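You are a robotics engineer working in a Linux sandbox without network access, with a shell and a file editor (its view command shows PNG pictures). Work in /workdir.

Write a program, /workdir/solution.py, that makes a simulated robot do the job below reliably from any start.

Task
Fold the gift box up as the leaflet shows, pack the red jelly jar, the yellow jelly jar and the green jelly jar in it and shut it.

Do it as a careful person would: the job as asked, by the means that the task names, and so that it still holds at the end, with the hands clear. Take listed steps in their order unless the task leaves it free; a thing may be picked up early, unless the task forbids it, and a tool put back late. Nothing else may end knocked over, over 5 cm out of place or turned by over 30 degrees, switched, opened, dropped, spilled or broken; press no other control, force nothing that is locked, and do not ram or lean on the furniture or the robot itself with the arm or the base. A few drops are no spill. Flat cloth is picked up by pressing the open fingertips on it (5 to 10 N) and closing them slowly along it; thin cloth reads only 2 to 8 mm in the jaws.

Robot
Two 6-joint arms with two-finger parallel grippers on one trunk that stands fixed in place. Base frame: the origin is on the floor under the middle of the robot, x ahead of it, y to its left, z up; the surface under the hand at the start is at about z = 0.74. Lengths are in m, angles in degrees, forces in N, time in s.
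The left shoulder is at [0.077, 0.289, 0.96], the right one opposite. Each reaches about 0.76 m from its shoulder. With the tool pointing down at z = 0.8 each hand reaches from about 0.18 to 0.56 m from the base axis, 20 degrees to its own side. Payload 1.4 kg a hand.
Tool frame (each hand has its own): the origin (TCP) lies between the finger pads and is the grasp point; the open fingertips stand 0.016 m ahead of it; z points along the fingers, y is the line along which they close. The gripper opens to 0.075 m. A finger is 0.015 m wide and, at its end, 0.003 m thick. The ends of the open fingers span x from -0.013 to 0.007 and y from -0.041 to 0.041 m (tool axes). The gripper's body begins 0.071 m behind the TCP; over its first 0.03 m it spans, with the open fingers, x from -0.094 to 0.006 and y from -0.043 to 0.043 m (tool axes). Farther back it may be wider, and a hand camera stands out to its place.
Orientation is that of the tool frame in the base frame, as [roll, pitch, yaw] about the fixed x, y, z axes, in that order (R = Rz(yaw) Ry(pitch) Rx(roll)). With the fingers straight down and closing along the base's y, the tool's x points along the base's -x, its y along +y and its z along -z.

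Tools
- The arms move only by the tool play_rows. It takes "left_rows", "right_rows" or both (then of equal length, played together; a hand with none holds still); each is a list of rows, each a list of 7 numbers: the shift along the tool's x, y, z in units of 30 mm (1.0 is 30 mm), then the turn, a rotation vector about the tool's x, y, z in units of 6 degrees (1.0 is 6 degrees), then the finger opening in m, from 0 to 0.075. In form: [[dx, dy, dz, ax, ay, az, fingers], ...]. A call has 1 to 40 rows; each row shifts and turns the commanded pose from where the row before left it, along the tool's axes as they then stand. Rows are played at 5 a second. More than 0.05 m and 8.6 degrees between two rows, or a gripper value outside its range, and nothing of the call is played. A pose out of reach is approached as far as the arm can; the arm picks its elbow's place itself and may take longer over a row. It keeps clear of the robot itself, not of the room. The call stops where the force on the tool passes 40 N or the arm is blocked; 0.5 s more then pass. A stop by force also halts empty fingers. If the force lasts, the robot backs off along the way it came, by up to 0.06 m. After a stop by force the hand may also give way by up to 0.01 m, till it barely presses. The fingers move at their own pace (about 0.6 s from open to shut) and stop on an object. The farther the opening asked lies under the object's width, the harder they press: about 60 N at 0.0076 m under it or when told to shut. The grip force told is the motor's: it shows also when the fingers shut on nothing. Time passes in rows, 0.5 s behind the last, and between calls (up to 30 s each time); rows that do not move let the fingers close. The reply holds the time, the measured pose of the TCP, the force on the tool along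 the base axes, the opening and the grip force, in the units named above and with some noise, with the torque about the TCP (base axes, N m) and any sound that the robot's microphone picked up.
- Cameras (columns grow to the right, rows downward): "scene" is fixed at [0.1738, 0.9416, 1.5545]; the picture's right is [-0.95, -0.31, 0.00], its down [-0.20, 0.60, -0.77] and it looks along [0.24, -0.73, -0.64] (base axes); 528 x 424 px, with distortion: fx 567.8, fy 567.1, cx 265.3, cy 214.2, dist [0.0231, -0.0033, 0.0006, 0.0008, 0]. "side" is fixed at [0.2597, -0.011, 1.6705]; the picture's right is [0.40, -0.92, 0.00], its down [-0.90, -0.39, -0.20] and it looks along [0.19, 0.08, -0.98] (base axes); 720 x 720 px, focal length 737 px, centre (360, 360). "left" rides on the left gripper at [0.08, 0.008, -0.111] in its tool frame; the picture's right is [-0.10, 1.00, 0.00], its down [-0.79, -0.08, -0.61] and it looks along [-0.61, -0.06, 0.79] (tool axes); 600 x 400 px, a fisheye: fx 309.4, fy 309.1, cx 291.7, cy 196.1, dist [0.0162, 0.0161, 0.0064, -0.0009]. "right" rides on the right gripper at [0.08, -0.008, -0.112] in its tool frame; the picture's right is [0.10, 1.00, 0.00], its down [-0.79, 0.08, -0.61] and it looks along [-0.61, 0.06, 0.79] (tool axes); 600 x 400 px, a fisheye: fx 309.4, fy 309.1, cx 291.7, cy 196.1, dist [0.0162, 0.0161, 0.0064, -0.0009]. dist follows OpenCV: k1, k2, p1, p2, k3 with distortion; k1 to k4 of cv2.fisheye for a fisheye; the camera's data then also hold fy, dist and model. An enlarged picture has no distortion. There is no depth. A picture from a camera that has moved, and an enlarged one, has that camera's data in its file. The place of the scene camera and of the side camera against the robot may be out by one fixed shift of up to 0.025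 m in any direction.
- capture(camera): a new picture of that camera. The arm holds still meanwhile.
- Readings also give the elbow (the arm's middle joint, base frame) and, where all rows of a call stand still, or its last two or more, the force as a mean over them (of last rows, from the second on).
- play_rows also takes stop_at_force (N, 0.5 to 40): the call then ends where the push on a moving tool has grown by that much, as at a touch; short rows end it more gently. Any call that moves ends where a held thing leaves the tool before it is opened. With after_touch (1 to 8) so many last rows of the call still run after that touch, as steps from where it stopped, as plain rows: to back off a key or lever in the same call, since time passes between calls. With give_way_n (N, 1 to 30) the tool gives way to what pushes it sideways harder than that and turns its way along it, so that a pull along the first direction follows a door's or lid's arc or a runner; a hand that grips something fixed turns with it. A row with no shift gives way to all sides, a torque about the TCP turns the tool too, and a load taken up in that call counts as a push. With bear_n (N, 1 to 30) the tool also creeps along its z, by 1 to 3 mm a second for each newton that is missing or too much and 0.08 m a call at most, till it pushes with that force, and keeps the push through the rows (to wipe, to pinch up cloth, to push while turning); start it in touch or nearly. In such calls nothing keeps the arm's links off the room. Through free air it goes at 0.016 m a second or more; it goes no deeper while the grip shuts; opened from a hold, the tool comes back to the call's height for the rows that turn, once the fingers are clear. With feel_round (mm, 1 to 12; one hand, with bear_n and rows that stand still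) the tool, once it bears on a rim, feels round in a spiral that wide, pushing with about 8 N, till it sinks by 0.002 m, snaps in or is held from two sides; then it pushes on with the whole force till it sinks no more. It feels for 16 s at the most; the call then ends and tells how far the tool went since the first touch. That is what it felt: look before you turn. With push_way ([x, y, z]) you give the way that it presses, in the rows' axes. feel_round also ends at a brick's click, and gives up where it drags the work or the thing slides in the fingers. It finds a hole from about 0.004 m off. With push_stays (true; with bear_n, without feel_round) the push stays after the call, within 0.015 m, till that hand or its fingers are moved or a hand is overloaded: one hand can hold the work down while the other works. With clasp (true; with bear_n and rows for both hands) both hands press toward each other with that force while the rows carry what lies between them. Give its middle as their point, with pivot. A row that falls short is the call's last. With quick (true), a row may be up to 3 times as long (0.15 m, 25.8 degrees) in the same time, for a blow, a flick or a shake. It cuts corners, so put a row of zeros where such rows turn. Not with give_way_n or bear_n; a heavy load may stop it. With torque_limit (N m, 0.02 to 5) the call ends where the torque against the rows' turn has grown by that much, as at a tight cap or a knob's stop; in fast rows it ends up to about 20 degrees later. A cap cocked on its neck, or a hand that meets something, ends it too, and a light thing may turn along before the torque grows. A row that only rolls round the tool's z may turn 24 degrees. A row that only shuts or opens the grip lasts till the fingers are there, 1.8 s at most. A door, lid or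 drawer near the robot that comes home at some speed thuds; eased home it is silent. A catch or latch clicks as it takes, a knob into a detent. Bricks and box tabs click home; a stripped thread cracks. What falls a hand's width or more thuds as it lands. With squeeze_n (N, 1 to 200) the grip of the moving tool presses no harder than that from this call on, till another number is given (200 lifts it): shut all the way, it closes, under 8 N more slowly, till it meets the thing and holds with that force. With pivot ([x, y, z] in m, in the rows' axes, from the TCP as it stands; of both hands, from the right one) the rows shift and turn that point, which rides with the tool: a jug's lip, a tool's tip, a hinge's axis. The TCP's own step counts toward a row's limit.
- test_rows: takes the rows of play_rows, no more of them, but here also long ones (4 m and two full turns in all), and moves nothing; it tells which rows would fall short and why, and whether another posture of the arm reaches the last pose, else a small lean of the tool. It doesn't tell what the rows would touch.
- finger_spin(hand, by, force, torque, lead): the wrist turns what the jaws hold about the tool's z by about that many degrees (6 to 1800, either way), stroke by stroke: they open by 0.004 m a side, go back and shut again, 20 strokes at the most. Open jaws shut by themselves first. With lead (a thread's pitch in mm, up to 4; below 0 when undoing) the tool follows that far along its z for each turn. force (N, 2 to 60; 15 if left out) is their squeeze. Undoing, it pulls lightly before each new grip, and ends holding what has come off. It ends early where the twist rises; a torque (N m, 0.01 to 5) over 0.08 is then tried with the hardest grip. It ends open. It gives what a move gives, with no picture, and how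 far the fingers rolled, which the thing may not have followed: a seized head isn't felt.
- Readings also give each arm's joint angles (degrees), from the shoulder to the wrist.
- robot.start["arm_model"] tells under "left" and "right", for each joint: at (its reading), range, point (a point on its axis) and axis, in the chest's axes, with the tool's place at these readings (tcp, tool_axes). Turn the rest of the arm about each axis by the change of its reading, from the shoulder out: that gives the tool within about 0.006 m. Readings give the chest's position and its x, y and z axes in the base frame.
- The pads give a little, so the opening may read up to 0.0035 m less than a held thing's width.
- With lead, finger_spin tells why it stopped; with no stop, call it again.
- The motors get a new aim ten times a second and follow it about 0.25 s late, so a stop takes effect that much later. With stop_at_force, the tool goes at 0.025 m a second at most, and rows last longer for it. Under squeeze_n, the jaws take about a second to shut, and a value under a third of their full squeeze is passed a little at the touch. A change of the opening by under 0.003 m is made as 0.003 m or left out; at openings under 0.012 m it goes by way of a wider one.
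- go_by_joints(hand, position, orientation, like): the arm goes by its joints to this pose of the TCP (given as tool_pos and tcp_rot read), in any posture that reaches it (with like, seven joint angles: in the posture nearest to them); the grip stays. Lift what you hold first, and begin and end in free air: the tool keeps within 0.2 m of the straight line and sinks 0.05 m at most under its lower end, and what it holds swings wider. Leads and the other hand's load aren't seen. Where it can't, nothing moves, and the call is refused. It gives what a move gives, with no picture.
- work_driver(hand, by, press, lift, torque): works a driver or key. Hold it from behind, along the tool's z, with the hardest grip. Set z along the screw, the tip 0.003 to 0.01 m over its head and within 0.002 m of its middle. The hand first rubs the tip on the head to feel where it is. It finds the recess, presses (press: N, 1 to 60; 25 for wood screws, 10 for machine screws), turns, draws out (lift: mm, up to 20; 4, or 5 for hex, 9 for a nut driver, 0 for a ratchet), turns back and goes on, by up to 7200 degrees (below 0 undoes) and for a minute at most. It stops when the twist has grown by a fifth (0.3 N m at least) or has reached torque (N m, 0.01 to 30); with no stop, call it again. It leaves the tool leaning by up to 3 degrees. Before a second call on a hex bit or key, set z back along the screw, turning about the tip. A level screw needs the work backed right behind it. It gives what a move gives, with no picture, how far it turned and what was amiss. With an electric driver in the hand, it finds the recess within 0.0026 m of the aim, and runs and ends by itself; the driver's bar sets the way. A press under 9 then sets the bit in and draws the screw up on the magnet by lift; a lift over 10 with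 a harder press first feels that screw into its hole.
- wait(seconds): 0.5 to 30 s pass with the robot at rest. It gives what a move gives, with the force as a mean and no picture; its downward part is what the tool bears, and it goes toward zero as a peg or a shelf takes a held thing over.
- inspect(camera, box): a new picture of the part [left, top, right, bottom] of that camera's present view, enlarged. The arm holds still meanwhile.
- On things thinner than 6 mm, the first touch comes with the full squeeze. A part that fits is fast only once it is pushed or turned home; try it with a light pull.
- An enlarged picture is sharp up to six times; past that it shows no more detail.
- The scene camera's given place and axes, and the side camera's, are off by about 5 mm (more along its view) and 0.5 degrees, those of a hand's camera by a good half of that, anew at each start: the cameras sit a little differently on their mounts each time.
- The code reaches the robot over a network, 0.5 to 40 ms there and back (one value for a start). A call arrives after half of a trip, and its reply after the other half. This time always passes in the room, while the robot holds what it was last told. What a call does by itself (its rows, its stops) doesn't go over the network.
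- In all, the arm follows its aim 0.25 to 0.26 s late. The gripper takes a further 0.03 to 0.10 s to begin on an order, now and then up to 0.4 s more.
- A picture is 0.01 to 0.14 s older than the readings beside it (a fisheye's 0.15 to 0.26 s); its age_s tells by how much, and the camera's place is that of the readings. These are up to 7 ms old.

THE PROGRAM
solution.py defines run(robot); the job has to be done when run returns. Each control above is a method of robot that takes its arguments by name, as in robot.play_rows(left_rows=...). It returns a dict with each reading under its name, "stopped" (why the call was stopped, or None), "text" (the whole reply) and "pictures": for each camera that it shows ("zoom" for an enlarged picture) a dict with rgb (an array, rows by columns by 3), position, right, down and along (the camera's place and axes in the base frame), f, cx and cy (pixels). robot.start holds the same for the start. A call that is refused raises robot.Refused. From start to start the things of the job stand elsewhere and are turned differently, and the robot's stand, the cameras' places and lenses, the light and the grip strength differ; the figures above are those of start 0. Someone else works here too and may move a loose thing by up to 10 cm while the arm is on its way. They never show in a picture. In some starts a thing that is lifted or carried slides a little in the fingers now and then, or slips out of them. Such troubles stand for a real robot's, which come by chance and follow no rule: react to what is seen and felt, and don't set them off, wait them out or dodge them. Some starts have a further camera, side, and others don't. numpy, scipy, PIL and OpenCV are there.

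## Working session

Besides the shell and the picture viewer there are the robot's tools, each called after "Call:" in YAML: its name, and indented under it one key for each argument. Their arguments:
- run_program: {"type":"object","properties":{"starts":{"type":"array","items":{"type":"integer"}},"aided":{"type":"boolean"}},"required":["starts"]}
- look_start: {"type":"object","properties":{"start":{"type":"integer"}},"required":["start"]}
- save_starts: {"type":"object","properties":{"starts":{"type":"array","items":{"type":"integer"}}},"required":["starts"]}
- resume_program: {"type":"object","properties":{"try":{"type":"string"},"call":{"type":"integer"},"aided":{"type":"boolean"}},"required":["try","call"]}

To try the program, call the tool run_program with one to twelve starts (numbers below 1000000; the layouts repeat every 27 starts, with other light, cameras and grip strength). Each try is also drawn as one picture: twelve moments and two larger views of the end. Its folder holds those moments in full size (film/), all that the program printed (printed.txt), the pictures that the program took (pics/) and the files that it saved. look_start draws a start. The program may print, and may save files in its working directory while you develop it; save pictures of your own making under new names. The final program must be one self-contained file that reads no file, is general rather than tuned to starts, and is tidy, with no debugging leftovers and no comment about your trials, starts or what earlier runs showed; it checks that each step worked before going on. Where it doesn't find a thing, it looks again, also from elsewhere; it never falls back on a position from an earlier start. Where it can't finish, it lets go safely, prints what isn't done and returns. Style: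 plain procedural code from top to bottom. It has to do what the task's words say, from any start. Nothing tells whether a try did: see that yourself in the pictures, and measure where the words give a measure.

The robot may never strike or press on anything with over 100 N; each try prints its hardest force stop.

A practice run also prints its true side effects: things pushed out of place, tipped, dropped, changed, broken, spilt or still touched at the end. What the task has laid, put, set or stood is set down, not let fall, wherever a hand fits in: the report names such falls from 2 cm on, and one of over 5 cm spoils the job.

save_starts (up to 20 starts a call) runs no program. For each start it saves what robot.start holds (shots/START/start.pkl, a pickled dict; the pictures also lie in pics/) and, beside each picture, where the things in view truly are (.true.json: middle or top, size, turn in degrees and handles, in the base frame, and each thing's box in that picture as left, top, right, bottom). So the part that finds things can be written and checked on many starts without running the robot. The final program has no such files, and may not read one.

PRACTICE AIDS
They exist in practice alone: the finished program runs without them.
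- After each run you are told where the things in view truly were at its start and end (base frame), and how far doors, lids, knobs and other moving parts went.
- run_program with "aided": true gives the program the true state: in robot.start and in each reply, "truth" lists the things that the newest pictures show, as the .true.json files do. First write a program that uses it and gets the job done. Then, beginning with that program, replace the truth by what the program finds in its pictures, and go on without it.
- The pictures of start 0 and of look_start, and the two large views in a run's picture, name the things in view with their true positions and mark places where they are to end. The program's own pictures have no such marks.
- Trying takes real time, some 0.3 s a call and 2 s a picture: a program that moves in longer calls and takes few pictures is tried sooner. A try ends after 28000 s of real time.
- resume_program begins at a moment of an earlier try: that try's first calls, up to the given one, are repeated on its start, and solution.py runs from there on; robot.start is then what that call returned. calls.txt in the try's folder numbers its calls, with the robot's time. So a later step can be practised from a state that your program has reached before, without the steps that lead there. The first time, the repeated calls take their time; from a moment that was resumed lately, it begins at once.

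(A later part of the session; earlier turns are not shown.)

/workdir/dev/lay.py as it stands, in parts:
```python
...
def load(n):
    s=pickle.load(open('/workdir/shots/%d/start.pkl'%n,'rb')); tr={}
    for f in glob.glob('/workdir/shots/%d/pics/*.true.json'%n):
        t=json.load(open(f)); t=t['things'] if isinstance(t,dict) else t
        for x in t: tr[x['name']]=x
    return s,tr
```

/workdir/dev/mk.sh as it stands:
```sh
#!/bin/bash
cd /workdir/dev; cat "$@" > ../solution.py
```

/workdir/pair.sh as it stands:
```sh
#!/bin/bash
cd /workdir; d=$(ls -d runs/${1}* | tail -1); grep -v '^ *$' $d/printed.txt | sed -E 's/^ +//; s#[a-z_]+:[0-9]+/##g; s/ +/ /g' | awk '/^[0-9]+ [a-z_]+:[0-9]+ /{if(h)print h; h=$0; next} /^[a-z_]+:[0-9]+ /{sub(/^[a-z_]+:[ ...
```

Call:
resume_program:
  try: "116_start26"
  call: 468
  aided: true

```text
start 26: the program ran to its end; ended at 859 s after 52 calls; force stops 0; side effects: none; picture: runs/120_start26/film.png
truly, at the start (base frame, m): gift box middle [0.438, 0.107, 0.741], turned 45.0 degrees; red jelly jar middle [0.297, -0.134, 0.761], turned -21.0 degrees; gift box inside top [0.435, 0.11, 0.742], turned 45.0 degrees; yellow jelly jar middle [0.401, -0.128, 0.761], turned -118.0 degrees; green jelly jar middle [0.334, -0.242, 0.761], turned 156.0 degrees; gift box left back ear middle [0.305, 0.084, 0.741], turned to -0.0 degrees (shut 90.0, open 0.0); gift box left lid wing middle [0.252, 0.147, 0.741], turned to -0.0 degrees (shut 90.0, open 0.0); gift box back wall middle [0.382, 0.164, 0.741], turned to 0.0 degrees (shut 90.0, open 0.0); gift box left outer wall middle [0.353, 0.022, 0.741], turned to 0.0 degrees (shut 90.0, open 0.0); gift box lid middle [0.326, 0.22, 0.741], turned to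 -0.0 degrees (shut 90.0, open 0.0); gift box left wall top middle [0.331, 0.0, 0.741], turned to -0.0 degrees (shut 90.0, open 0.0); gift box left inner wall middle [0.309, -0.021, 0.741], turned to -0.0 degrees (shut 90.0, open 0.0); gift box left front ear middle [0.415, -0.027, 0.741], turned to -0.0 degrees (shut 90.0, open 0.0); gift box tuck flap middle [0.273, 0.273, 0.741], turned to 0.0 degrees (shut 90.0, open 0.0); gift box front wall middle [0.494, 0.051, 0.741], turned to -0.0 degrees (shut 90.0, open 0.0); gift box right back ear middle [0.461, 0.241, 0.741], turned to -0.0 degrees (shut 90.0, open 0.0)
truly, at the end (base frame, m): gift box middle [0.419, 0.039, 0.741], turned -89.0 degrees; red jelly jar middle [0.588, -0.119, 0.761], turned -52.0 degrees; gift box inside top [0.423, 0.04, 0.742], turned -89.0 degrees; yellow jelly jar middle [0.514, -0.185, 0.761], turned -131.0 degrees; green jelly jar middle [0.576, -0.18, 0.761], turned 157.0 degrees; gift box left wall top middle [0.416, 0.168, 0.787], turned to 40.8 degrees (shut 90.0, open 0.0); gift box left inner wall middle [0.416, 0.142, 0.799], turned to 71.5 degrees (shut 90.0, open 0.0); gift box left lid wing middle [0.482, 0.145, 0.849], turned to 1.2 degrees (shut 90.0, open 0.0); gift box left front ear middle [0.386, 0.127, 0.77], turned to 89.4 degrees (shut 90.0, open 0.0); gift box left outer wall middle [0.416, 0.149, 0.763], turned to 48.9 degrees (shut 90.0, open 0.0); gift box right inner wall middle [0.422, -0.142, 0.742], turned to -0.0 degrees (shut 90.0, open 0.0); gift box left back ear middle [0.45, 0.132, 0.771], turned to 81.1 degrees (shut 90.0, open 0.0); gift box right wall top middle [0.422, -0.112, 0.741], turned to 0.0 degrees (shut 90.0, open 0.0); gift box right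 lid wing middle [0.486, -0.063, 0.849], turned to 0.2 degrees (shut 90.0, open 0.0); gift box tuck flap middle [0.487, 0.041, 0.923], turned to 16.5 degrees (shut 90.0, open 0.0); cross bar middle [0.358, 0.739, 0.748], turned 0.0 degrees
truly, parts that move: gift box left back ear turns from 90 (shut) to 0 (open) degrees: -0 at the start, -0 to 90 on the way, 81.1 at the end; gift box left lid wing turns from 90 (shut) to 0 (open) degrees: -0 at the start, -0 to 1.3 on the way, 1.2 at the end; gift box back wall turns from 90 (shut) to 0 (open) degrees: 0 at the start, 0 to 82.3 on the way, 82.2 at the end; gift box left outer wall turns from 90 (shut) to 0 (open) degrees: 0 at the start, 0 to 90.4 on the way, 48.9 at the end; gift box lid turns from 90 (shut) to 0 (open) degrees: -0 at the start, -0 to 0.2 on the way, 0.1 at the end; gift box left wall top turns from 90 (shut) to 0 (open) degrees: -0 at the start, -0 to 72.8 on the way, 40.8 at the end; gift box left inner wall turns from 90 (shut) to 0 (open) degrees: -0 at the start, -0 to 119.2 on the way, 71.5 at the end; gift box left front ear turns from 90 (shut) to 0 (open) degrees: -0 at the start, -0 to 90 on the way, 89.4 at the end
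4.] F[ 0.  1. -0.] o35.5
      roll_side:1398/release_front:1258  | c [422.  41.] -89.2 r F[ 0.  1. -0.] o35.5
      515 withdraw:301 r [109. -51. 155.] lag[2. 3. 3.] F[ 1.  0. -0.] o35.5
      release_front:1259/withdraw:301 bkE-=81 | c [422.  41.] -89.1 r F[ 1.  0. -0.] o35.5
#30 roll_side  | c [422.  41.] -89.1 |  | err [ 1.2 -0.5] 0.2 frE-+4 bkE-+14 top--19 inner-+22 sh 0.97 
      @520 t859
```

Call:
resume_program:
  try: "100_start10"
  call: 412
  aided: true

```text
start 10: the program ran to its end; ended at 805 s after 40 calls; force stops 0; side effects: none; picture: runs/121_start10/film.png
truly, at the start (base frame, m): gift box middle [0.501, 0.097, 0.741], turned -130.0 degrees; red jelly jar middle [0.408, -0.158, 0.761], turned -5.0 degrees; gift box inside top [0.504, 0.094, 0.742], turned -130.0 degrees; yellow jelly jar middle [0.517, -0.159, 0.761], turned -148.0 degrees; green jelly jar middle [0.659, -0.159, 0.761], turned -140.0 degrees; gift box right front ear middle [0.369, 0.062, 0.741], turned to -0.0 degrees (shut 90.0, open 0.0); gift box front wall middle [0.44, 0.148, 0.741], turned to -0.0 degrees (shut 90.0, open 0.0); gift box right outer wall middle [0.423, 0.005, 0.741], turned to 0.0 degrees (shut 90.0, open 0.0); gift box right wall top middle [0.403, -0.019, 0.741], turned to -0.0 degrees (shut 90.0, open 0.0); gift box right inner wall middle [0.383, -0.043, 0.741], turned to -0.0 degrees (shut 90.0, open 0.0); gift box left front ear middle [0.512, 0.232, 0.741], turned to -0.0 degrees (shut 90.0, open 0.0); gift box right back ear middle [0.489, -0.039, 0.741], turned to -0.0 degrees (shut 90.0, open 0.0); gift box back wall middle [0.562, 0.045, 0.741], turned to 0.0 degrees (shut 90.0, open 0.0); gift box left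 outer wall middle [0.578, 0.188, 0.741], turned to 0.0 degrees (shut 90.0, open 0.0); gift box left wall top middle [0.598, 0.212, 0.741], turned to -0.0 degrees (shut 90.0, open 0.0); gift box left inner wall middle [0.618, 0.236, 0.741], turned to -0.0 degrees (shut 90.0, open 0.0)
truly, at the end (base frame, m): gift box middle [0.423, 0.046, 0.741], turned -88.0 degrees; red jelly jar middle [0.594, -0.114, 0.761], turned -23.0 degrees; gift box inside top [0.427, 0.046, 0.742], turned -88.0 degrees; yellow jelly jar middle [0.515, -0.183, 0.761], turned -151.0 degrees; green jelly jar middle [0.578, -0.179, 0.761], turned -170.0 degrees; gift box left lid wing middle [0.473, 0.151, 0.85], turned to 1.3 degrees (shut 90.0, open 0.0); gift box left wall top middle [0.42, 0.135, 0.799], turned to 91.3 degrees (shut 90.0, open 0.0); gift box left front ear middle [0.391, 0.133, 0.769], turned to 89.4 degrees (shut 90.0, open 0.0); gift box left outer wall middle [0.42, 0.137, 0.77], turned to 89.5 degrees (shut 90.0, open 0.0); gift box left inner wall middle [0.42, 0.132, 0.771], turned to 88.0 degrees (shut 90.0, open 0.0); gift box right inner wall middle [0.429, -0.136, 0.743], turned to 0.4 degrees (shut 90.0, open 0.0); gift box left back ear middle [0.45, 0.135, 0.769], turned to 89.4 degrees (shut 90.0, open 0.0); gift box right wall top middle [0.428, -0.105, 0.742], turned to 0.7 degrees (shut 90.0, open 0.0); gift box tuck flap middle [0.474, 0.047, 0.924], turned to 10.8 degrees (shut 90.0, open 0.0); gift box right lid wing middle [0.479, -0.056, 0.85], turned to 5.1 degrees (shut 90.0, open 0.0); gift box right front ear middle [0.397, -0.046, 0.769], turned to 82.8 degrees (shut 90.0, open 0.0)
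truly, parts that move: gift box right front ear turns from 90 (shut) to 0 (open) degrees: -0 at the start, -27.7 to 163.8 on the way, 82.8 at the end; gift box front wall turns from 90 (shut) to 0 (open) degrees: -0 at the start, -0 to 149.1 on the way, 89.2 at the end; gift box right outer wall turns from 90 (shut) to 0 (open) degrees: 0 at the start, -1.8 to 3 on the way, 0.6 at the end; gift box right wall top turns from 90 (shut) to 0 (open) degrees: -0 at the start, -0 to 1.7 on the way, 0.7 at the end; gift box right inner wall turns from 90 (shut) to 0 (open) degrees: -0 at the start, -0.1 to 0.7 on the way, 0.4 at the end; gift box left front ear turns from 90 (shut) to 0 (open) degrees: -0 at the start, -27.7 to 168 on the way, 89.4 at the end; gift box right back ear turns from 90 (shut) to 0 (open) degrees: -0 at the start, -11.6 to 162.9 on the way, 84.9 at the end; gift box back wall turns from 90 (shut) to 0 (open) degrees: 0 at the start, -0.1 to 146.2 on the way, 87.9 at the end
-49.  91.] lag[-2.  0.  2.] F[ 2.  0. -1.] o34.6
      roll_side:1398/release_front:1258  | c [424.  44.] -88.3 r F[ 2.  0. -1.] o34.6
      447 withdraw:301 r [109. -46. 155.] lag[2. 4. 3.] F[ 0. -0.  0.] o34.6
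      release_front:1259/withdraw:301  | c [423.  44.] -88.3 r F[ 0. -0.  0.] o34.6
#28 roll_side  | c [423.  44.] -88.3 |  | err [-0.7  2.2] -0.2 wing+-5 top--3 sh 0.95 
      @452 t805
```

```bash
cd /workdir && ./pair.sh 120 | sed -n '7,30p';  ./pair.sh 121 | sed -n '1p;7,30p'
```

```text
479 raise_curled_side:1374 l [-127. -3. 61.] lag[ 0. 1. -0.] F[-0. 0. 1.] o50.0 || lid=-2 top-=37 | c [421. 38.] -89.5
481 raise_curled_side:1376 l [-75. -3. 61.] lag[-2. 1. -1.] F[ 2. 1. -1.] o50.0 || lid=0 bkE-=90 outer-=90 | c [421. 38.] -89.6
483 roll_side:1395 l [-95. -3. 12.] lag[1. 3. 1.] F[-0. -2. 0.] o20.4 || top-=61 inner-=119 | c [421. 38.] -89.6
485 clinch:1406 l [-91. -2. 13.] lag[5. 5. 1.] F[ 0. -3. 1.] o5.6 || | c [422. 41.] -89.5
487 clinch:1407 l [-91. -2. 13.] lag[5. 5. 1.] F[-1. -1. 1.] o5.9 || | c [422. 41.] -89.4
489 clinch:1410 l [-89. -4. 7.] lag[13. 37. 19.] F[ 2. -2. 12.] o5.9 || | c [421. 41.] -89.2
491 clinch:1410 l [-91. -6. 3.] lag[16. 46. 23.] F[-0. -1. 21.] o5.9 || top-=63 inner-=117 | c [421. 41.] -89.2
493 clinch:1411 l [-91. -3. 5.] lag[-0. 3. 2.] F[-1. -1. 2.] o5.9 || | c [422. 41.] -89.3
495 clinch:1414 l [-93. -2. 6.] lag[-3. 4. 3.] F[-1. -1. 0.] o12.9 || | c [422. 41.] -89.4
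497 clinch:1415 l [-90. 33. 18.] lag[-2. -1. -1.] F[-1. -0. 0.] o12.9 || top-=59 | c [422. 41.] -89.3
499 clinch:1416 l [-90. 35. 20.] lag[-2. 1. 0.] F[-0. 0. -0.] o5.9 || inner-=119 | c [422. 41.] -89.4
501 clinch:1417 l [-92. 33. 8.] lag[17. 43. 34.] F[-2. -1. 27.] o6.3 || top-=73 inner-=108 | c [423. 40.] -89.5
503 clinch:1418 l [-90. 38. 19.] lag[-2. 3. 2.] F[-1. -0. 0.] o6.3 || lid=4 | c [424. 40.] -89.6 TILT 2
505 clinch:1419 l [-89. 40. 22.] lag[-1. 6. 5.] F[ 0. -1. -1.] o30.3 || lid=-0 top-=60 inner-=104 | c [424. 40.] -89.5
507 withdraw:301 l [-92. -26. 68.] lag[-4. -0. -1.] F[0. 0. 0.] o30.3 || bkE-=87 outer-=59 top-=41 inner-=72 | c [421. 41.] -89.0
509 roll_side:1397 l [-173. -39. 153.] lag[-3. 1. 3.] F[-1. -0. -0.] o30.3 || outer-=50 | c [422. 41.] -89.2
511 release_front:1257 r [ 55. -52. 39.] lag[-3. 1. 1.] F[0. 0. 0.] o35.5 || fr=85 | c [422. 41.] -89.2
513 release_front:1258 r [ 56. -52. 93.] lag[-2. 1. 4.] F[ 0. 1. -0.] o35.5 || | c [422. 41.] -89.2
515 withdraw:301 r [109. -51. 155.] lag[2. 3. 3.] F[ 1. 0. -0.] o35.5 || bkE-=81 | c [422. 41.] -89.1
#30 roll_side | c [422. 41.] -89.1 | | err [ 1.2 -0.5] 0.2 frE-+4 bkE-+14 top--19 inner-+22 sh 0.97 
@520 t859
resumed 100_start10_412 757.6_265.6_403.7_993.3_273.5_-393.9_991.7 757.6_265.4_403.5_993.2_273.6_-394.1_991.6
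423 raise_curled_side:1374 l [-123. -4. 63.] lag[ 1. 0. -1.] F[-1. -0. 0.] o50.4 || top-=53 | c [420. 44.] -88.2
425 raise_curled_side:1376 l [-75. -3. 59.] lag[-2. 1. -3.] F[-0. 1. -1.] o50.4 || bkE-=89 outer-=89 | c [420. 43.] -88.2
427 roll_side:1395 l [-85. 0. 14.] lag[12. 7. 3.] F[-1. -3. 3.] o19.9 || top-=89 inner-=79 | c [422. 45.] -88.2
429 clinch:1406 l [-89. 2. 14.] lag[8. 9. 3.] F[-1. -3. 5.] o5.8 || top-=72 inner-=108 | c [423. 45.] -88.3
431 clinch:1407 l [-89. 2. 14.] lag[8. 9. 3.] F[-1. -2. 3.] o6.0 || | c [423. 46.] -88.2
! 433 clinch:1410 ['heard: click']
433 clinch:1410 l [-86. 1. 9.] lag[16. 41. 20.] F[ 2. -1. 15.] o6.2 || bk=88 top-=92 inner-=88 | c [423. 45.] -88.4
435 clinch:1411 l [-88. 6. 11.] lag[-2. 5. 2.] F[-2. -0. -0.] o6.2 || | c [425. 45.] -88.7
437 clinch:1419 l [-86. 8. 12.] lag[0. 7. 3.] F[ 0. -1. -0.] o30.2 || | c [424. 44.] -88.3
439 withdraw:301 l [-89. -48. 72.] lag[-2. -3. -3.] F[ 0. 0. -1.] o30.2 || | c [424. 44.] -88.3
441 roll_side:1397 l [-170. -38. 154.] lag[-0. 2. 4.] F[-1. -0. -1.] o30.2 || | c [424. 44.] -88.3
443 release_front:1257 r [ 56. -47. 39.] lag[-2. 2. -0.] F[ 0. 0. -0.] o34.6 || | c [424. 44.] -88.3
445 release_front:1258 r [ 56. -49. 91.] lag[-2. 0. 2.] F[ 2. 0. -1.] o34.6 || | c [424. 44.] -88.3
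447 withdraw:301 r [109. -46. 155.] lag[2. 4. 3.] F[ 0. -0. 0.] o34.6 || | c [423. 44.] -88.3
#28 roll_side | c [423. 44.] -88.3 | | err [-0.7 2.2] -0.2 wing+-5 top--3 sh 0.95 
@452 t805
```

```bash
cd /workdir && cat > dev/ev.py <<'E'
import glob,pickle,numpy as np,os
np.set_printoptions(precision=3,suppress=True)
STORE=np.array([(0.515, -0.185), (0.592, -0.118), (0.58, -0.185)])
n=0
for d in sorted(glob.glob('/workdir/runs/*')):
    fs=sorted(glob.glob(d+'/rec_*.pkl'))
    if len(fs)<12: continue
    prev=None; out=[]
    for f in fs:
        r=pickle.load(open(f,'rb'))
        if 'true' not in r: continue
        t=r['true']
        if prev:
            for c,p in t['jars'].items():
                if c in prev['jars']:
                    q=prev['jars'][c]; dd=np.linalg.norm((p-q)[:2])
                    if dd>0.012 and np.linalg.norm(STORE-p[:2],axis=1).min()>0.012 and np.linalg.norm(p[:2]-t['centre'])>0.07: out.append('%s %s %s->%s'%(os.path.basename(f)[4:7],c,q[:2],p[:2]))
        if 'prior' in r:
            e=np.linalg.norm(r['prior']['centre']-t['centre'])
            if e>0.028: out.append('%s BOX %s %.0f mm %.0f deg'%(os.path.basename(f)[4:7],r['who'],e*1000,(t['yaw']-r['prior']['yaw']+180)%360-180))
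        prev=t
    if prev: n+=1; print(os.path.basename(d),len(fs),'; '.join(out))
print(n)
E
python3 dev/ev.py | cut -c1-260
```

```text
056_start19 13 
064_start19 16 040 BOX shut_lid 42 mm 13 deg; 041 BOX shut_lid 64 mm 9 deg
070_start12 26 009 red [ 0.411 -0.231]->[ 0.392 -0.131]; 009 BOX shift_blank 37 mm -0 deg; 013 BOX turn_blank 37 mm -14 deg; 014 BOX turn_blank 36 mm -14 deg; 015 BOX turn_blank 30 mm -11 deg
075_start0 47 017 green [ 0.514 -0.191]->[ 0.526 -0.212]; 022 yellow [ 0.356 -0.188]->[ 0.369 -0.161]
075_start12 38 010 red [ 0.412 -0.231]->[ 0.393 -0.13 ]; 010 BOX shift_blank 37 mm 0 deg; 011 red [ 0.393 -0.13 ]->[ 0.39  -0.105]
077_start0 48 
077_start12 31 010 red [ 0.411 -0.231]->[ 0.393 -0.133]; 010 BOX shift_blank 40 mm -0 deg; 030 green [ 0.531 -0.317]->[ 0.602 -0.286]
077_start13 21 
077_start3 24 
085_start0 41 
085_start12 42 010 red [ 0.411 -0.232]->[ 0.392 -0.131]; 010 BOX shift_blank 37 mm -0 deg; 023 red [ 0.518 -0.186]->[ 0.524 -0.135]
085_start13 39 
085_start17 27 012 green [0.644 0.108]->[0.553 0.024]; 013 green [0.553 0.024]->[ 0.617 -0.009]
085_start3 22 
085_start4 54 
089_start17 24 012 green [0.644 0.108]->[0.551 0.025]
089_start2 38 
089_start22 46 010 green [ 0.638 -0.035]->[0.58  0.008]; 017 green [0.58  0.008]->[0.561 0.018]
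089_start3 25 
089_start9 26 
092_start9 19 
093_start14 43 
093_start15 45 010 red [ 0.468 -0.2  ]->[ 0.534 -0.146]
093_start17 41 012 green [0.644 0.108]->[0.551 0.024]
093_start20 46 012 BOX shift_blank 33 mm 4 deg
093_start3 38 
093_start8 42 
095_start1 31 
095_start10 31 
095_start6 29 
095_start7 28 
100_start1 28 
100_start10 30 
100_start6 28 
100_start7 28 
104_start1 24 021 BOX take_stock 40 mm -18 deg; 023 BOX take_stock 56 mm -14 deg
104_start10 33 023 BOX take_stock 68 mm -9 deg
104_start5 30 028 BOX take_stock 38 mm -7 deg; 029 BOX take_stock 41 mm -4 deg
104_start6 27 009 green [ 0.605 -0.215]->[ 0.598 -0.203]; 024 BOX take_stock 66 mm -20 deg
104_start7 29 
109_start1 40 
109_start10 42 
109_start5 47 
109_start6 41 
111_start16 40 009 red [ 0.494 -0.151]->[ 0.509 -0.149]
111_start18 44 
111_start21 45 042 BOX shut_lid 30 mm -1 deg
111_start23 39 
111_start24 41 
111_start25 35 
111_start26 30 
51
```

```bash
cd /workdir && grep -l -E "Trying again" runs/0[6-9]*/printed.txt runs/1*/printed.txt | wc -l; grep -E "Trying again|thud" runs/0[7-9]*/printed.txt runs/1*/printed.txt | sed -E 's/printed.txt://; s/\(the readings.*//; s/; the commanded.*//' | cut -c1-210 | head -70
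```

```text
31
runs/070_start12/Trying again, as a move was cut short (stopped in row 1 (left hand): the force on the tool passed its limit at 40 N 
runs/070_start12/Trying again, as a move was cut short (stopped in row 1 (left hand): the force on the tool passed its limit at 40 N 
runs/075_start0/Trying again, as a move was cut short (stopped in row 3 (right hand): the held thing left the tool
runs/075_start0/Trying again, as a move was cut short (stopped in row 4 (right hand): the held thing left the tool
runs/075_start0/Trying again, as a move was cut short (stopped in row 4 (right hand): the held thing left the tool
runs/075_start0/Trying again, as the left hand cannot reach [0.533 0.113 0.928].
runs/075_start0/Trying again, as the left hand cannot reach [0.532 0.112 0.928].
runs/075_start0/Trying again, as the left hand cannot reach [0.532 0.112 0.927].
runs/075_start12/Trying again, as a move was cut short (stopped in row 1 (left hand): the force on the tool passed its limit at 40 N 
runs/075_start12/Trying again, as a move was cut short (stopped in row 1 (left hand): the force on the tool passed its limit at 40 N 
runs/075_start12/Trying again, as the left hand cannot reach [0.537 0.092 0.918].
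runs/075_start12/Trying again, as the left hand cannot reach [0.539 0.111 0.928].
runs/075_start12/Trying again, as the left hand cannot reach [0.54  0.111 0.928].
runs/077_start0/Trying again, as a move was cut short (stopped in row 1 (left hand): the force on the tool passed its limit at 40 N 
runs/077_start0/Trying again, as a move was cut short (stopped in row 15 (right hand): the held thing left the tool
runs/077_start12/Trying again, as a move was cut short (out of reach).
runs/077_start12/Trying again, as a move was cut short (stopped in row 5 (left hand): the force on the tool passed its limit at 40 N 
runs/077_start12/Trying again, as a move was cut short (out of reach).
runs/077_start12/Trying again, as the left hand cannot reach [0.478 0.016 0.811].
runs/081_start12/Trying again, as a move was cut short (out of reach).
runs/081_start12/Trying again, as a move was cut short (stopped in row 3 (left hand): the force on the tool passed its limit at 41 N 
runs/081_start12/Trying again, as a move was cut short (out of reach).
runs/085_start0/Trying again, as a move was cut short (stopped in row 4 (right hand): the held thing left the tool
runs/085_start17/Trying again, as the right hand missed the green jar.
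runs/085_start17/Trying again, as the right hand finds nothing to press on.
runs/085_start17/Trying again, as the right hand finds nothing to press on.
runs/085_start17/Trying again, as the right hand finds nothing to press on.
runs/085_start17/Trying again, as the right hand finds nothing to press on.
runs/085_start3/Trying again, as the right hand finds nothing to press on.
runs/085_start3/Trying again, as the right hand finds nothing to press on.
runs/085_start3/Trying again, as the right hand finds nothing to press on.
runs/085_start3/Trying again, as the right hand finds nothing to press on.
runs/085_start4/Trying again, as a move was cut short (stopped in row 1 (left hand): the force on the tool passed its limit at 40 N 
runs/089_start2/Trying again, as a move was cut short (stopped in row 10 (left hand): the force on the tool passed its limit at 40 N 
runs/093_start15/Trying again, as the right hand missed the red jar.
runs/094_start10/Trying again, as a move was cut short (stopped in row 2 (right hand): the force on the tool passed its limit at 41 N 
runs/094_start10/Trying again, as a move was cut short (stopped in row 5 (right hand): the force on the tool passed its limit at 44 N 
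runs/094_start10/Trying again, as a move was cut short (stopped in row 8 (right hand): the force on the tool passed its limit at 41 N 
runs/094_start10/Trying again, as a move was cut short (stopped in row 7 (right hand): the force on the tool passed its limit at 42 N 
runs/094_start5/Trying again, as the right hand missed the yellow jar.
runs/094_start6/Trying again, as a move was cut short (stopped in row 2 (right hand): the force on the tool passed its limit at 47 N 
runs/094_start6/Trying again, as a move was cut short (stopped in row 5 (right hand): the force on the tool passed its limit at 44 N 
runs/094_start6/Trying again, as a move was cut short (stopped in row 7 (right hand): the force on the tool passed its limit at 42 N 
runs/094_start6/Trying again, as a move was cut short (stopped in row 2 (right hand): the force on the tool passed its limit at 44 N 
runs/094_start7/Trying again, as a move was cut short (stopped in row 1 (left hand): the force on the tool passed its limit at 40 N 
runs/095_start1/Trying again, as a move was cut short (stopped in row 1 (left hand): the force on the tool passed its limit at 40 N 
runs/100_start7/Trying again, as a move was cut short (stopped in row 2 (right hand): the force on the tool passed its limit at 42 N 
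runs/100_start7/Trying again, as a move was cut short (stopped in row 6 (right hand): the force on the tool passed its limit at 42 N 
runs/100_start7/Trying again, as a move was cut short (stopped in row 2 (right hand): the force on the tool passed its limit at 43 N 
runs/100_start7/Trying again, as a move was cut short (stopped in row 4 (right hand): the force on the tool passed its limit at 42 N 
runs/103_start10/Trying again, as a move was cut short (stopped in row 33 (left hand): the force on the tool passed its limit at 44 N 
runs/104_start1/Trying again, as a move was cut short (stopped in row 26 (right hand): the force on the tool passed its limit at 40 N 
runs/104_start1/Trying again, as a move was cut short (stopped in row 29 (right hand): the force on the tool passed its limit at 42 N 
runs/104_start1/Trying again, as the left hand cannot reach [0.442 0.208 0.812].
runs/104_start10/Trying again, as a move was cut short (stopped in row 25 (right hand): the force on the tool passed its limit at 41 N 
runs/104_start10/Trying again, as a move was cut short (stopped in row 6 (left hand): the force on the tool passed its limit at 41 N 
runs/104_start5/Trying again, as a move was cut short (stopped in row 36 (left hand): the force on the tool passed its limit at 41 N 
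runs/104_start5/Trying again, as a move was cut short (stopped in row 36 (left hand): the force on the tool passed its limit at 42 N 
runs/104_start6/Trying again, as a move was cut short (stopped in row 2 (right hand): the held thing left the tool
runs/104_start6/Trying again, as a move was cut short (stopped in row 25 (right hand): the force on the tool passed its limit at 43 N 
runs/105_start7/Trying again, as a move was cut short (stopped in row 2 (right hand): the force on the tool passed its limit at 43 N 
runs/109_start1/Trying again, as a move was cut short (stopped in row 1 (left hand): the force on the tool passed its limit at 40 N 
runs/109_start6/Trying again, as a move was cut short (stopped in row 1 (left hand): the force on the tool passed its limit at 40 N 
runs/111_start16/Trying again, as a move was cut short (stopped in row 4 (right hand): the held thing left the tool
runs/111_start18/Trying again, as the fingers did not get down round the yellow jar.
```

```bash
cd /workdir && ls && wc -l src/* && cat src/w_main.py && cat mk.sh final.sh
```

```text
__pycache__
brief.sh
dev
final.sh
last.sh
m1.py
m2.py
mk.sh
old
pair.sh
pics
runs
shots
solution.py
src
src_bak1
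src_bak2
src_bak3
src_bak4
src_bak5
start0
state
v.sh
   66 src/a_head.py
  305 src/b_arm.py
   64 src/c_blank.py
   95 src/d_cam.py
   78 src/e_edges.py
  178 src/f_track.py
  160 src/g_cal.py
   87 src/h_seejar.py
   92 src/k_slide.py
  152 src/l_walls.py
  164 src/m_sides.py
  168 src/n_jars.py
   88 src/o_lid.py
  143 src/w_main.py
    2 src/x_dev.py
 1842 total

# ---------------------------------------------------------------- the job
EAR_IN = 77
LIFTED = 9


def let_go():
    """Put back a jar that is still held, open both hands and draw them clear."""
    if S.carried and holds_jar(S.carried[0]):
        hand, colour, R = S.carried
        here = np.r_[where(hand, jar_point(R))[0][:2], STANDING]
        play({hand: [at_jar(hand, place, R, 0.08) for place in (here, S.jars[colour])]})
        set_jar_down(hand, colour, S.jars[colour], R)
    for hand in HANDS:
        if where(hand)[0][2] < TABLE + 0.22:
            play({hand: [np.r_[read_joints(hand), S.arm[hand].goal[6]]]})
            grip(hand, max(opening(hand) + 0.012, 0.035), squeeze_n=200)
            withdraw(hand, 0.05)
            play({hand: [aloft(hand)]})


def come_clear():
    """Get both hands back to their parking places, whatever has happened."""
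    for _ in range(4):
        try:
            let_go()
            return park(*HANDS)
        except Trouble as trouble:
            print("Drawing back once more, as %s." % trouble)


def take_stock(creases):
    """After a mishap: see anew where the box and a jar that has slipped are, and how the creases at work stand."""
    come_clear()
    locked = [name + MARK[h] for h in HANDS if side_done(h) for name in ("front ear", "back ear", "outer", "top", "inner")]
    folds = {name: (a, a - 30, max(a, min(a + 30, 100))) for name, a in S.angle.items() if abs(a) > 10 and name not in locked}
    look(0.06, 20, folds | {name: (S.angle[name], -30, 114) for name in creases})
    if S.carried:
        colour, S.carried = S.carried[1], None
        find_jar(colour, S.jars[colour])
        park(*HANDS)


def until(done, step, what, creases=(), tries=4):
    """Do a step that works on some creases, again if need be, till its result is seen."""
    for _ in range(tries):
        if done():
            return
        try:
            step()
        except Trouble as trouble:
            print("Trying again, as %s." % trouble)
            take_stock(creases)
    if not done():
        raise Trouble(what)


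def clear_jars():
    until(lambda: next_move() is None, store_jar, "the jars could not be moved aside", tries=16)


def arrange():
    """One step toward the flat blank's lying in front of the robot, lid to the left, with no jar in its way."""
    (turn_blank if blank_near() and not blank_turned() else shift_blank)()
    for colour in filter(in_the_way, COLOURS):
        find_jar(colour, S.jars[colour])
    clear_jars()


def lay_out():
    for colour in COLOURS:
        find_jar(colour)
    park("right")
    for hand in HANDS:
        feel_table(hand)
    clear_jars()
    look(0.03)
    until(blank_placed, arrange, "the flat box could not be laid out", tries=18)


def prepare_walls():
    """One step toward the blank's lying in its place with room for a fingertip under the tuck and the front wall."""
    if not blank_placed(0.018):
        arrange()
    elif S.angle["tuck"] < LIFTED:
        crimp("left", "tuck", -20, 208.7, 260.2)
    else:
        crimp("left", "front", -48, -51, -108.3)


def raise_walls():
    angle = S.angle
    until(lambda: angle["back"] > 20 or blank_placed(0.018) and min(angle["tuck"], angle["front"]) >= LIFTED, prepare_walls,
          "the walls could not be lifted off the table", ["tuck", "front"], 16)
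    until(lambda: angle["back"] > 76, raise_back, "the back wall does not stand", ["back"])
    until(lambda: angle["front"] > 74, raise_front, "the front wall does not stand", ["front"])


def bring_box(place):
    until(lambda: box_at(place), lambda: place_box(place), "the box could not be put straight")


def close_sides():
    for hand in HANDS[::-1]:
        bring_box(EAR_PLACES[hand])
        until(lambda: ears_in(hand), lambda: fold_ears(hand), "the %s ears are not folded in" % hand,
              [name + MARK[hand] for name in ("front ear", "back ear")])
    until(lambda: S.angle["back"] > 80, straighten_back, "the back wall does not stand")
    for hand in HANDS:
        bring_box(FOLDING_PLACE)
        until(lambda: side_done(hand), lambda: roll_side(hand), "the %s side wall is not locked" % hand,
              [name + MARK[hand] for name in ("outer", "top", "inner")])


def pack():
    until(lambda: S.angle["lid"] < -10, lean_lid_back, "the lid is in the way", ["lid"])
    bring_box(PACKING_PLACE)
    for colour in COLOURS:
        until(lambda: packed(colour), lambda: pack_jar(colour), "the %s jar is not packed" % colour, tries=8)
    look()


def shut():
    for hand in HANDS[::-1]:
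        wing = "wing" + MARK[hand]
        until(lambda: S.angle[wing] > 88, lambda: fold_wing(hand), "the %s wing is not folded" % hand, [wing])
    until(lambda: S.angle["tuck"] > 30, bend_tuck, "the tuck is not folded", ["tuck"])
    until(lid_shut, shut_lid, "the lid is not shut", ["lid", "tuck"])


def run(robot):
    wake(robot)
    try:
        get_bearings()
        lay_out()
        raise_walls()
        close_sides()
        pack()
        shut()
        print("The box is folded, packed and shut.")
    except Trouble as trouble:
        print("Not done: %s." % trouble)
    come_clear()
#!/bin/bash
# mk.sh [python lines] : dev build
cd /workdir; cat src/[a-w]_*.py dev/harness.py > solution.py; for l in "$@"; do echo "$l" >> solution.py; done; python3 -m py_compile solution.py
#!/bin/bash
cd /workdir; cat src/[a-w]_*.py > solution.py; python3 -m py_compile solution.py; wc -l solution.py
```

```bash
cd /workdir && cat src/a_head.py src/b_arm.py
```

```text
"""Fold the gift box, pack the three jelly jars and shut it."""
import re
from itertools import islice
from types import SimpleNamespace

import cv2
import numpy as np
from scipy.optimize import least_squares
from scipy.spatial.distance import cdist
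from scipy.spatial.transform import Rotation

HANDS = ("left", "right")
SIDE = {"left": 1, "right": -1}
OTHER = {"left": "right", "right": "left"}
END = {"left": -1, "right": 1}
MARK = {"left": "-", "right": "+"}
COLOURS = ("red", "yellow", "green")
TABLE = 0.74
UP = np.array([0, 0, 1.0])
DOWN = np.diag([-1, 1, -1.0])
TCP = np.zeros(3)
TIP = np.array([0, 0, 0.015])
PALM = np.array([0.007, 0, -0.068])
WIDE = 0.075
SETTLE = 5

S = SimpleNamespace()


class Trouble(Exception):
    """A step cannot be done."""


def turn(axis, degrees):
    """Rotation matrix about an axis."""
    x, y, z = np.asarray(axis, float) / np.linalg.norm(axis)
    K = np.array([[0, -z, y], [z, 0, -x], [-y, x, 0]])
    a = np.radians(degrees)
    return np.eye(3) + np.sin(a) * K + (1 - np.cos(a)) * K @ K


def rotvec(R):
    return Rotation.from_matrix(R).as_rotvec()


def rotmat(v):
    return Rotation.from_rotvec(v).as_matrix()


def lean(toward, tilt, spin=0):
    """Tool axes: pointing down with its back at the bearing spin, the tip then swung toward a bearing."""
    a = np.radians(toward)
    return turn([np.sin(a), -np.cos(a), 0], tilt) @ turn(UP, spin) @ DOWN


def bearing(way):
    return np.degrees(np.arctan2(way[1], way[0]))


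def apart(a, b):
    return np.linalg.norm(a[:2] - b[:2])


def wrap(degrees):
    return (degrees + 180) % 360 - 180


# ---------------------------------------------------------------- the arms
LIVE = [0, 1, 3, 4, 5, 6]
MOTOR_GIVE = 1 / np.array([360, 380, 330, 16, 15, 14.0])
GEAR_GIVE = 1 / np.array([1400, 1400, 1400, 130, 130, 130.0])
FRICTION_LAG = np.radians([0.17, 0.19, 0.34, 0.55, 0.4, 0.5])
LEAST_BEND = np.radians(30)
LENS = np.array([0.08, 0, -0.111])
BULK = np.array([LENS, [-0.097, 0, -0.08], [0, 0, -0.2]])


def make_arm(start, hand):
    m = start["arm_model"][hand]
    C, origin = np.array(start["chest axes"]).T, np.array(start["chest position"])
    axis = np.array(m["axis"])[LIVE] @ C.T
    axis /= np.linalg.norm(axis, axis=1)[:, None]
    U, _, V = np.linalg.svd(C @ np.array(m["tool_axes"]).T)
    K = np.array([np.cross(np.eye(3), a) for a in axis])
    return SimpleNamespace(
        at=np.radians(m["at"])[LIVE], range=np.radians(m["range"])[LIVE] + [0.03, -0.03], axis=axis, K=K, KK=K @ K,
        point=np.array(m["point"])[LIVE] @ C.T + origin, tcp=C @ m["tcp"] + origin, R=U @ V,
        offset=np.zeros(6), shift=np.zeros(3), mount=np.zeros(6), sag=np.zeros(6), slide=np.zeros(6), sure=False)


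def forward(arm, q):
    """Tool place, tool axes, joint points and joint axes at the joint angles q."""
    d = (q - arm.at)[:, None, None]
    steps = np.eye(3) + np.sin(d) * arm.K + (1 - np.cos(d)) * arm.KK
    R, t = np.eye(3), np.zeros(3)
    points, axes = np.empty((6, 3)), np.empty((6, 3))
    for i, Q in enumerate(steps):
        points[i], axes[i] = R @ arm.point[i] + t, R @ arm.axis[i]
        R = R @ Q
        t = points[i] - R @ arm.point[i]
    return R @ arm.tcp + t, R @ arm.R, points, axes


def jacobian(p, points, axes):
    return np.vstack([np.cross(axes, p - points).T, axes.T])


def inverse(arm, p, R, q, offset=0):
    """Joint angles for a tool pose, from the guess q, and how far they miss it."""
    for _ in range(40):
        p1, R1, points, axes = forward(arm, q + offset)
        error = np.r_[p - p1, 0.2 * rotvec(R @ R1.T)]
        if np.linalg.norm(error) < 2e-5:
            break
        J = jacobian(p1, points, axes)
        J[3:] *= 0.2
        step = np.linalg.solve(J.T @ J + 1e-5 * np.eye(6), J.T @ error)
        q = np.clip(q + step * min(1, 0.4 / np.abs(step).max()), *arm.range.T)
    return q, np.linalg.norm(error)


def read_pose(hand):
    r = S.reading
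    return np.array(r[hand + "_tool_pos"]), Rotation.from_euler("xyz", r[hand + "_tcp_rot"], degrees=True).as_matrix()


def read_joints(hand):
    return inverse(S.arm[hand], *read_pose(hand), np.radians(S.reading[hand + "_joint angles"])[LIVE])[0]


def link_angles(hand):
    """The joint angles behind the gears, which give way under a load."""
    q = read_joints(hand)
    return q + (q - S.arm[hand].goal[:6]) / MOTOR_GIVE * GEAR_GIVE


def where(hand, point=TIP):
    """Calibrated place of a point of the tool, and the tool's axes."""
    arm = S.arm[hand]
    p, R = forward(arm, link_angles(hand) + arm.offset)[:2]
    return p + arm.shift + R @ point, R


def force(hand):
    return np.array(S.reading[hand + "_ft_force"])


def opening(hand):
    return S.reading[hand + "_opening"]


def solve(arm, place, R, point):
    """Joint angles that put a point of the tool at a place, or None."""
    for guess in (arm.goal[:6], arm.at):
        q, miss = inverse(arm, place - R @ point - arm.shift, R, guess, arm.offset)
        if miss < 0.001:
            return q


def loaded(arm, q, place, push, gap):
    """The waypoint (six joints and the gap) beyond q at which the soft joints give a push at a place."""
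    _, _, points, axes = forward(arm, q + arm.offset)
    torque = np.cross(axes, place - arm.shift - points) @ push
    return np.r_[np.clip(q + torque * (MOTOR_GIVE + GEAR_GIVE), *arm.range.T), gap]


def aim(hand, place, R, gap=0.0, push=(0, 0, 0), point=TIP):
    """Waypoint at which a point of the tool lies at place and pushes with push."""
    q = solve(S.arm[hand], place, R, point)
    if q is None:
        raise Trouble("the %s hand cannot reach %s" % (hand, np.round(place, 3)))
    return loaded(S.arm[hand], q, place, push, gap)


def via(hand, place, R, gap=0.0, push=(0, 0, 0), point=TIP):
    """Like aim, but the tool turns as much as it must to reach the place with the elbow bent."""
    def misfit(q):
        p, Q = forward(arm, q + arm.offset)[:2]
        return np.r_[p + arm.shift + Q @ point - place, 0.02 * rotvec(Q @ R.T)]

    arm = S.arm[hand]
    q = solve(arm, place, R, point)
    if q is None or q[2] < LEAST_BEND:
        low, high = (arm.range + [0.05, -0.05]).T
        low[2] = LEAST_BEND
        q = least_squares(misfit, np.clip(arm.goal[:6], low, high), bounds=(low, high)).x
    return loaded(arm, q, place, push, gap)


def reaches(hand, place, R, point=TIP):
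    """Whether a pose is reached with some room left in every joint and the hand clear of the trunk."""
    arm = S.arm[hand]
    q = solve(arm, place, R, point)
    return (q is not None and min((q - arm.range[:, 0]).min(), (arm.range[:, 1] - q).min()) > 0.06
            and q[2] > LEAST_BEND and (place + (BULK - point) @ R.T)[:, 0].min() > 0.195)


def goal_pose(hand, point=TIP):
    """Where the last waypoint puts a point of the tool if nothing pushes on it."""
    arm = S.arm[hand]
    p, R = forward(arm, arm.goal[:6] + arm.offset)[:2]
    return p + arm.shift + R @ point, R


def take_reading_as_goal(hand):
    arm = S.arm[hand]
    arm.sent = read_pose(hand)
    arm.goal = np.r_[read_joints(hand), arm.goal[6]]


def subdivide(paths, step):
    """The waypoints of all rows along the hands' paths, step metres apart at most."""
    count = max(len(p) for p in paths.values())
    paths = {h: [S.arm[h].goal, *p, *[p[-1]] * (count - len(p))] for h, p in paths.items()}
    fine = {h: [] for h in paths}
    for i in range(count):
        rows = 1
        for h, p in paths.items():
            poses = [forward(S.arm[h], q)[:2] for q in np.linspace(p[i][:6], p[i + 1][:6], 4)]
            for (p0, R0), (p1, R1) in zip(poses, poses[1:]):
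                swing = np.degrees(np.linalg.norm(rotvec(R0.T @ R1)))
                rows = max(rows, 3 * np.linalg.norm(p1 - p0) / step, 3 * swing / min(7.2, 700 * step))
        for h, p in paths.items():
            fine[h] += list(np.linspace(p[i], p[i + 1], int(np.ceil(rows)) + 1)[1:])
    return fine


def send(fine, options):
    """Play one call's rows; gives how many of them are done with. Card that slips from between the fingers is no mishap."""
    before = {h: dict(vars(S.arm[h])) for h in fine}
    try:
        S.reading = S.robot.play_rows(**{h + "_rows": [next_row(S.arm[h], w) for w in p] for h, p in fine.items()},
                                      **options)
    except S.robot.Refused as refusal:
        for h in fine:
            vars(S.arm[h]).update(before[h])
        raise Trouble("a move was refused (%s)" % refusal) from refusal
    text, stop = S.reading["text"], S.reading["stopped"]
    S.clicks += "click" in text
    if stop or "out of reach" in text:
        for arm in S.arm.values():
            arm.sure = False
        if stop or max(np.linalg.norm(S.arm[h].sent[0] - read_pose(h)[0]) for h in fine) > 0.035:
            for h in fine:
                take_reading_as_goal(h)
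            slip = re.search(r"row ([1-9]\d*).*held thing left", text)
            if S.carried or not slip:
                raise Trouble("a move was cut short (%s)" % (stop or "out of reach"))
            return int(slip[1])
    return 40


def play(paths, step=0.03, hold=0, **options):
    """Move one or both hands through lists of waypoints and keep them still for hold rows at the end."""
    fine = {h: p + [p[-1]] * hold for h, p in subdivide(paths, step).items()}
    while all(fine.values()):
        done = send({h: p[:40] for h, p in fine.items()}, options)
        fine = {h: p[done:] for h, p in fine.items()}


def next_row(arm, waypoint):
    """The row that leads to a waypoint, allowing for the sag and the friction of the joints."""
    arm.slide = np.clip(arm.slide + (waypoint - arm.goal)[:6] / np.radians(0.5), -1, 1)
    p, R = forward(arm, waypoint[:6] - arm.sag + arm.slide * FRICTION_LAG)[:2]
    p0, R0 = arm.sent
    shift, swing = R0.T @ (p - p0), rotvec(R0.T @ R)
    share = 1 / max(1, np.linalg.norm(shift) / 0.049, np.degrees(np.linalg.norm(swing)) / 8.5)
    arm.goal, arm.sent = waypoint, (p0 + share * (p - p0), R0 @ rotmat(share * swing))
    return np.r_[share * shift / 0.03, share * np.degrees(swing) / 6, np.clip(waypoint[6], 0, WIDE)].tolist()


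def learn_sag(hand, share=0.7):
    """With the hand at rest in free air: note how far its joints stand off their goal."""
    arm = S.arm[hand]
    if np.linalg.norm(force(hand)) < 10:
        arm.sag = np.clip(arm.sag + share * (read_joints(hand) - arm.goal[:6]), -0.03, 0.03)


def blend(A, B, share):
    return A @ rotmat(rotvec(A.T @ B) * np.clip(share, 0, 1))


def line(hand, place, R=None, gap=None, push=(0, 0, 0), point=TIP, start=None):
    """Waypoints along a straight line from the present goal, or from the pose start."""
    p0, R0 = start or goal_pose(hand, point)
    R = R0 if R is None else R
    gap = S.arm[hand].goal[6] if gap is None else gap
    swing = rotvec(R0.T @ R)
    count = int(max(np.linalg.norm(place - p0) / 0.04, np.linalg.norm(swing) / 0.24)) + 1
    return [aim(hand, p0 + (place - p0) * t, R0 @ rotmat(swing * t), gap, push, point)
            for t in np.arange(1, count + 1) / count]


def move(hand, place, R=None, gap=None, push=(0, 0, 0), point=TIP, **options):
    play({hand: line(hand, place, R, gap, push, point)}, **options)


def withdraw(hand, distance, aside=0.0):
    """Draw the tool back along its own line."""
    (place, R), gap = goal_pose(hand), S.arm[hand].goal[6]
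    play({hand: [via(hand, place - distance / 2 * R[:, 2], R, gap),
                 via(hand, place - distance * R[:, 2] + aside, R, gap)]})


def grip(hand, gap, hold=3, **options):
    play({hand: [np.r_[S.arm[hand].goal[:6], gap]]}, hold=hold, **options)


def finger(R, gap, facing):
    """Tool point at the tip of the finger whose pad faces the given way."""
    return TIP - [0, np.sign(R[:, 1] @ facing) * gap / 2, 0]


def corner(R, way):
    """Tool point of the closed fingertips that leads when they go the given way."""
    return TIP + np.clip(4 * (way @ R), -1, 1) * [0.006, 0.0027, 0]


def aloft(hand, place=None, R=None, gap=None):
    """Waypoint over a place, by default the hand's own, that is higher than the box's open lid."""
    here, axes = goal_pose(hand)
    place = here if place is None else place
    return via(hand, np.r_[place[:2], max(place[2], TABLE + 0.24)], axes if R is None else R,
               S.arm[hand].goal[6] if gap is None else gap)


def hover(targets, gap=0.0, height=0.06):
    """Bring hands to just over their targets (place, axes, tool point), by way of a point higher up."""
    play({h: [via(h, p + height * UP, R, gap, point=point)] for h, (p, R, point) in targets.items()}, step=0.04)
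    play({h: [via(h, p + (height / 2) * UP, R, gap, point=point), aim(h, p + 0.005 * UP, R, gap, point=point)]
          for h, (p, R, point) in targets.items()}, step=0.025, hold=SETTLE)
    for h in targets:
        learn_sag(h)


def land(hand, place, R, point=TIP):
    """Lower a point of the tool until it is felt to touch; gives where it does."""
    gap, free = S.arm[hand].goal[6], force(hand)[2]
    for depth in (0.002, 0.0045, 0.007, 0.01, 0.013, 0.016):
        play({hand: [aim(hand, place - depth * UP, R, gap, point=point)]}, step=0.005)
        touched = where(hand, point)[0]
        short = touched[2] - place[2] + depth
        if short > (0.0012 if force(hand)[2] - free > 2.5 else 0.0035):
            return touched
    raise Trouble("the %s hand finds nothing to press on" % hand)


def park(*hands):
    """Take hands out to the sides; after a stop they end by the joints, so that the commanded pose is known exactly."""
    places = {h: np.array([0.27, 0.4 * SIDE[h], 0.99]) for h in hands}
    play({h: [via(h, p, DOWN, point=TCP)] for h, p in places.items()}, step=0.04)
    for hand, place in places.items():
        arm = S.arm[hand]
        if not arm.sure:
            q = inverse(arm, place, DOWN, arm.at)[0]
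            try:
                S.reading = S.robot.go_by_joints(hand=hand, position=place.tolist(), orientation=[180, 0, 180],
                                                 like=np.insert(np.degrees(q), 2, 0).tolist())
            except S.robot.Refused:
                continue
            arm.goal, arm.sent, arm.sure = np.r_[q, 0.0], (place, DOWN), True


def wake(robot):
    S.robot, S.reading, S.clicks, S.jars, S.carried = robot, robot.start, 0, {}, None
    S.arm = {h: make_arm(robot.start, h) for h in HANDS}
    for h in HANDS:
        S.arm[h].goal = np.r_[np.zeros(6), opening(h)]
        take_reading_as_goal(h)
    park(*HANDS)
```

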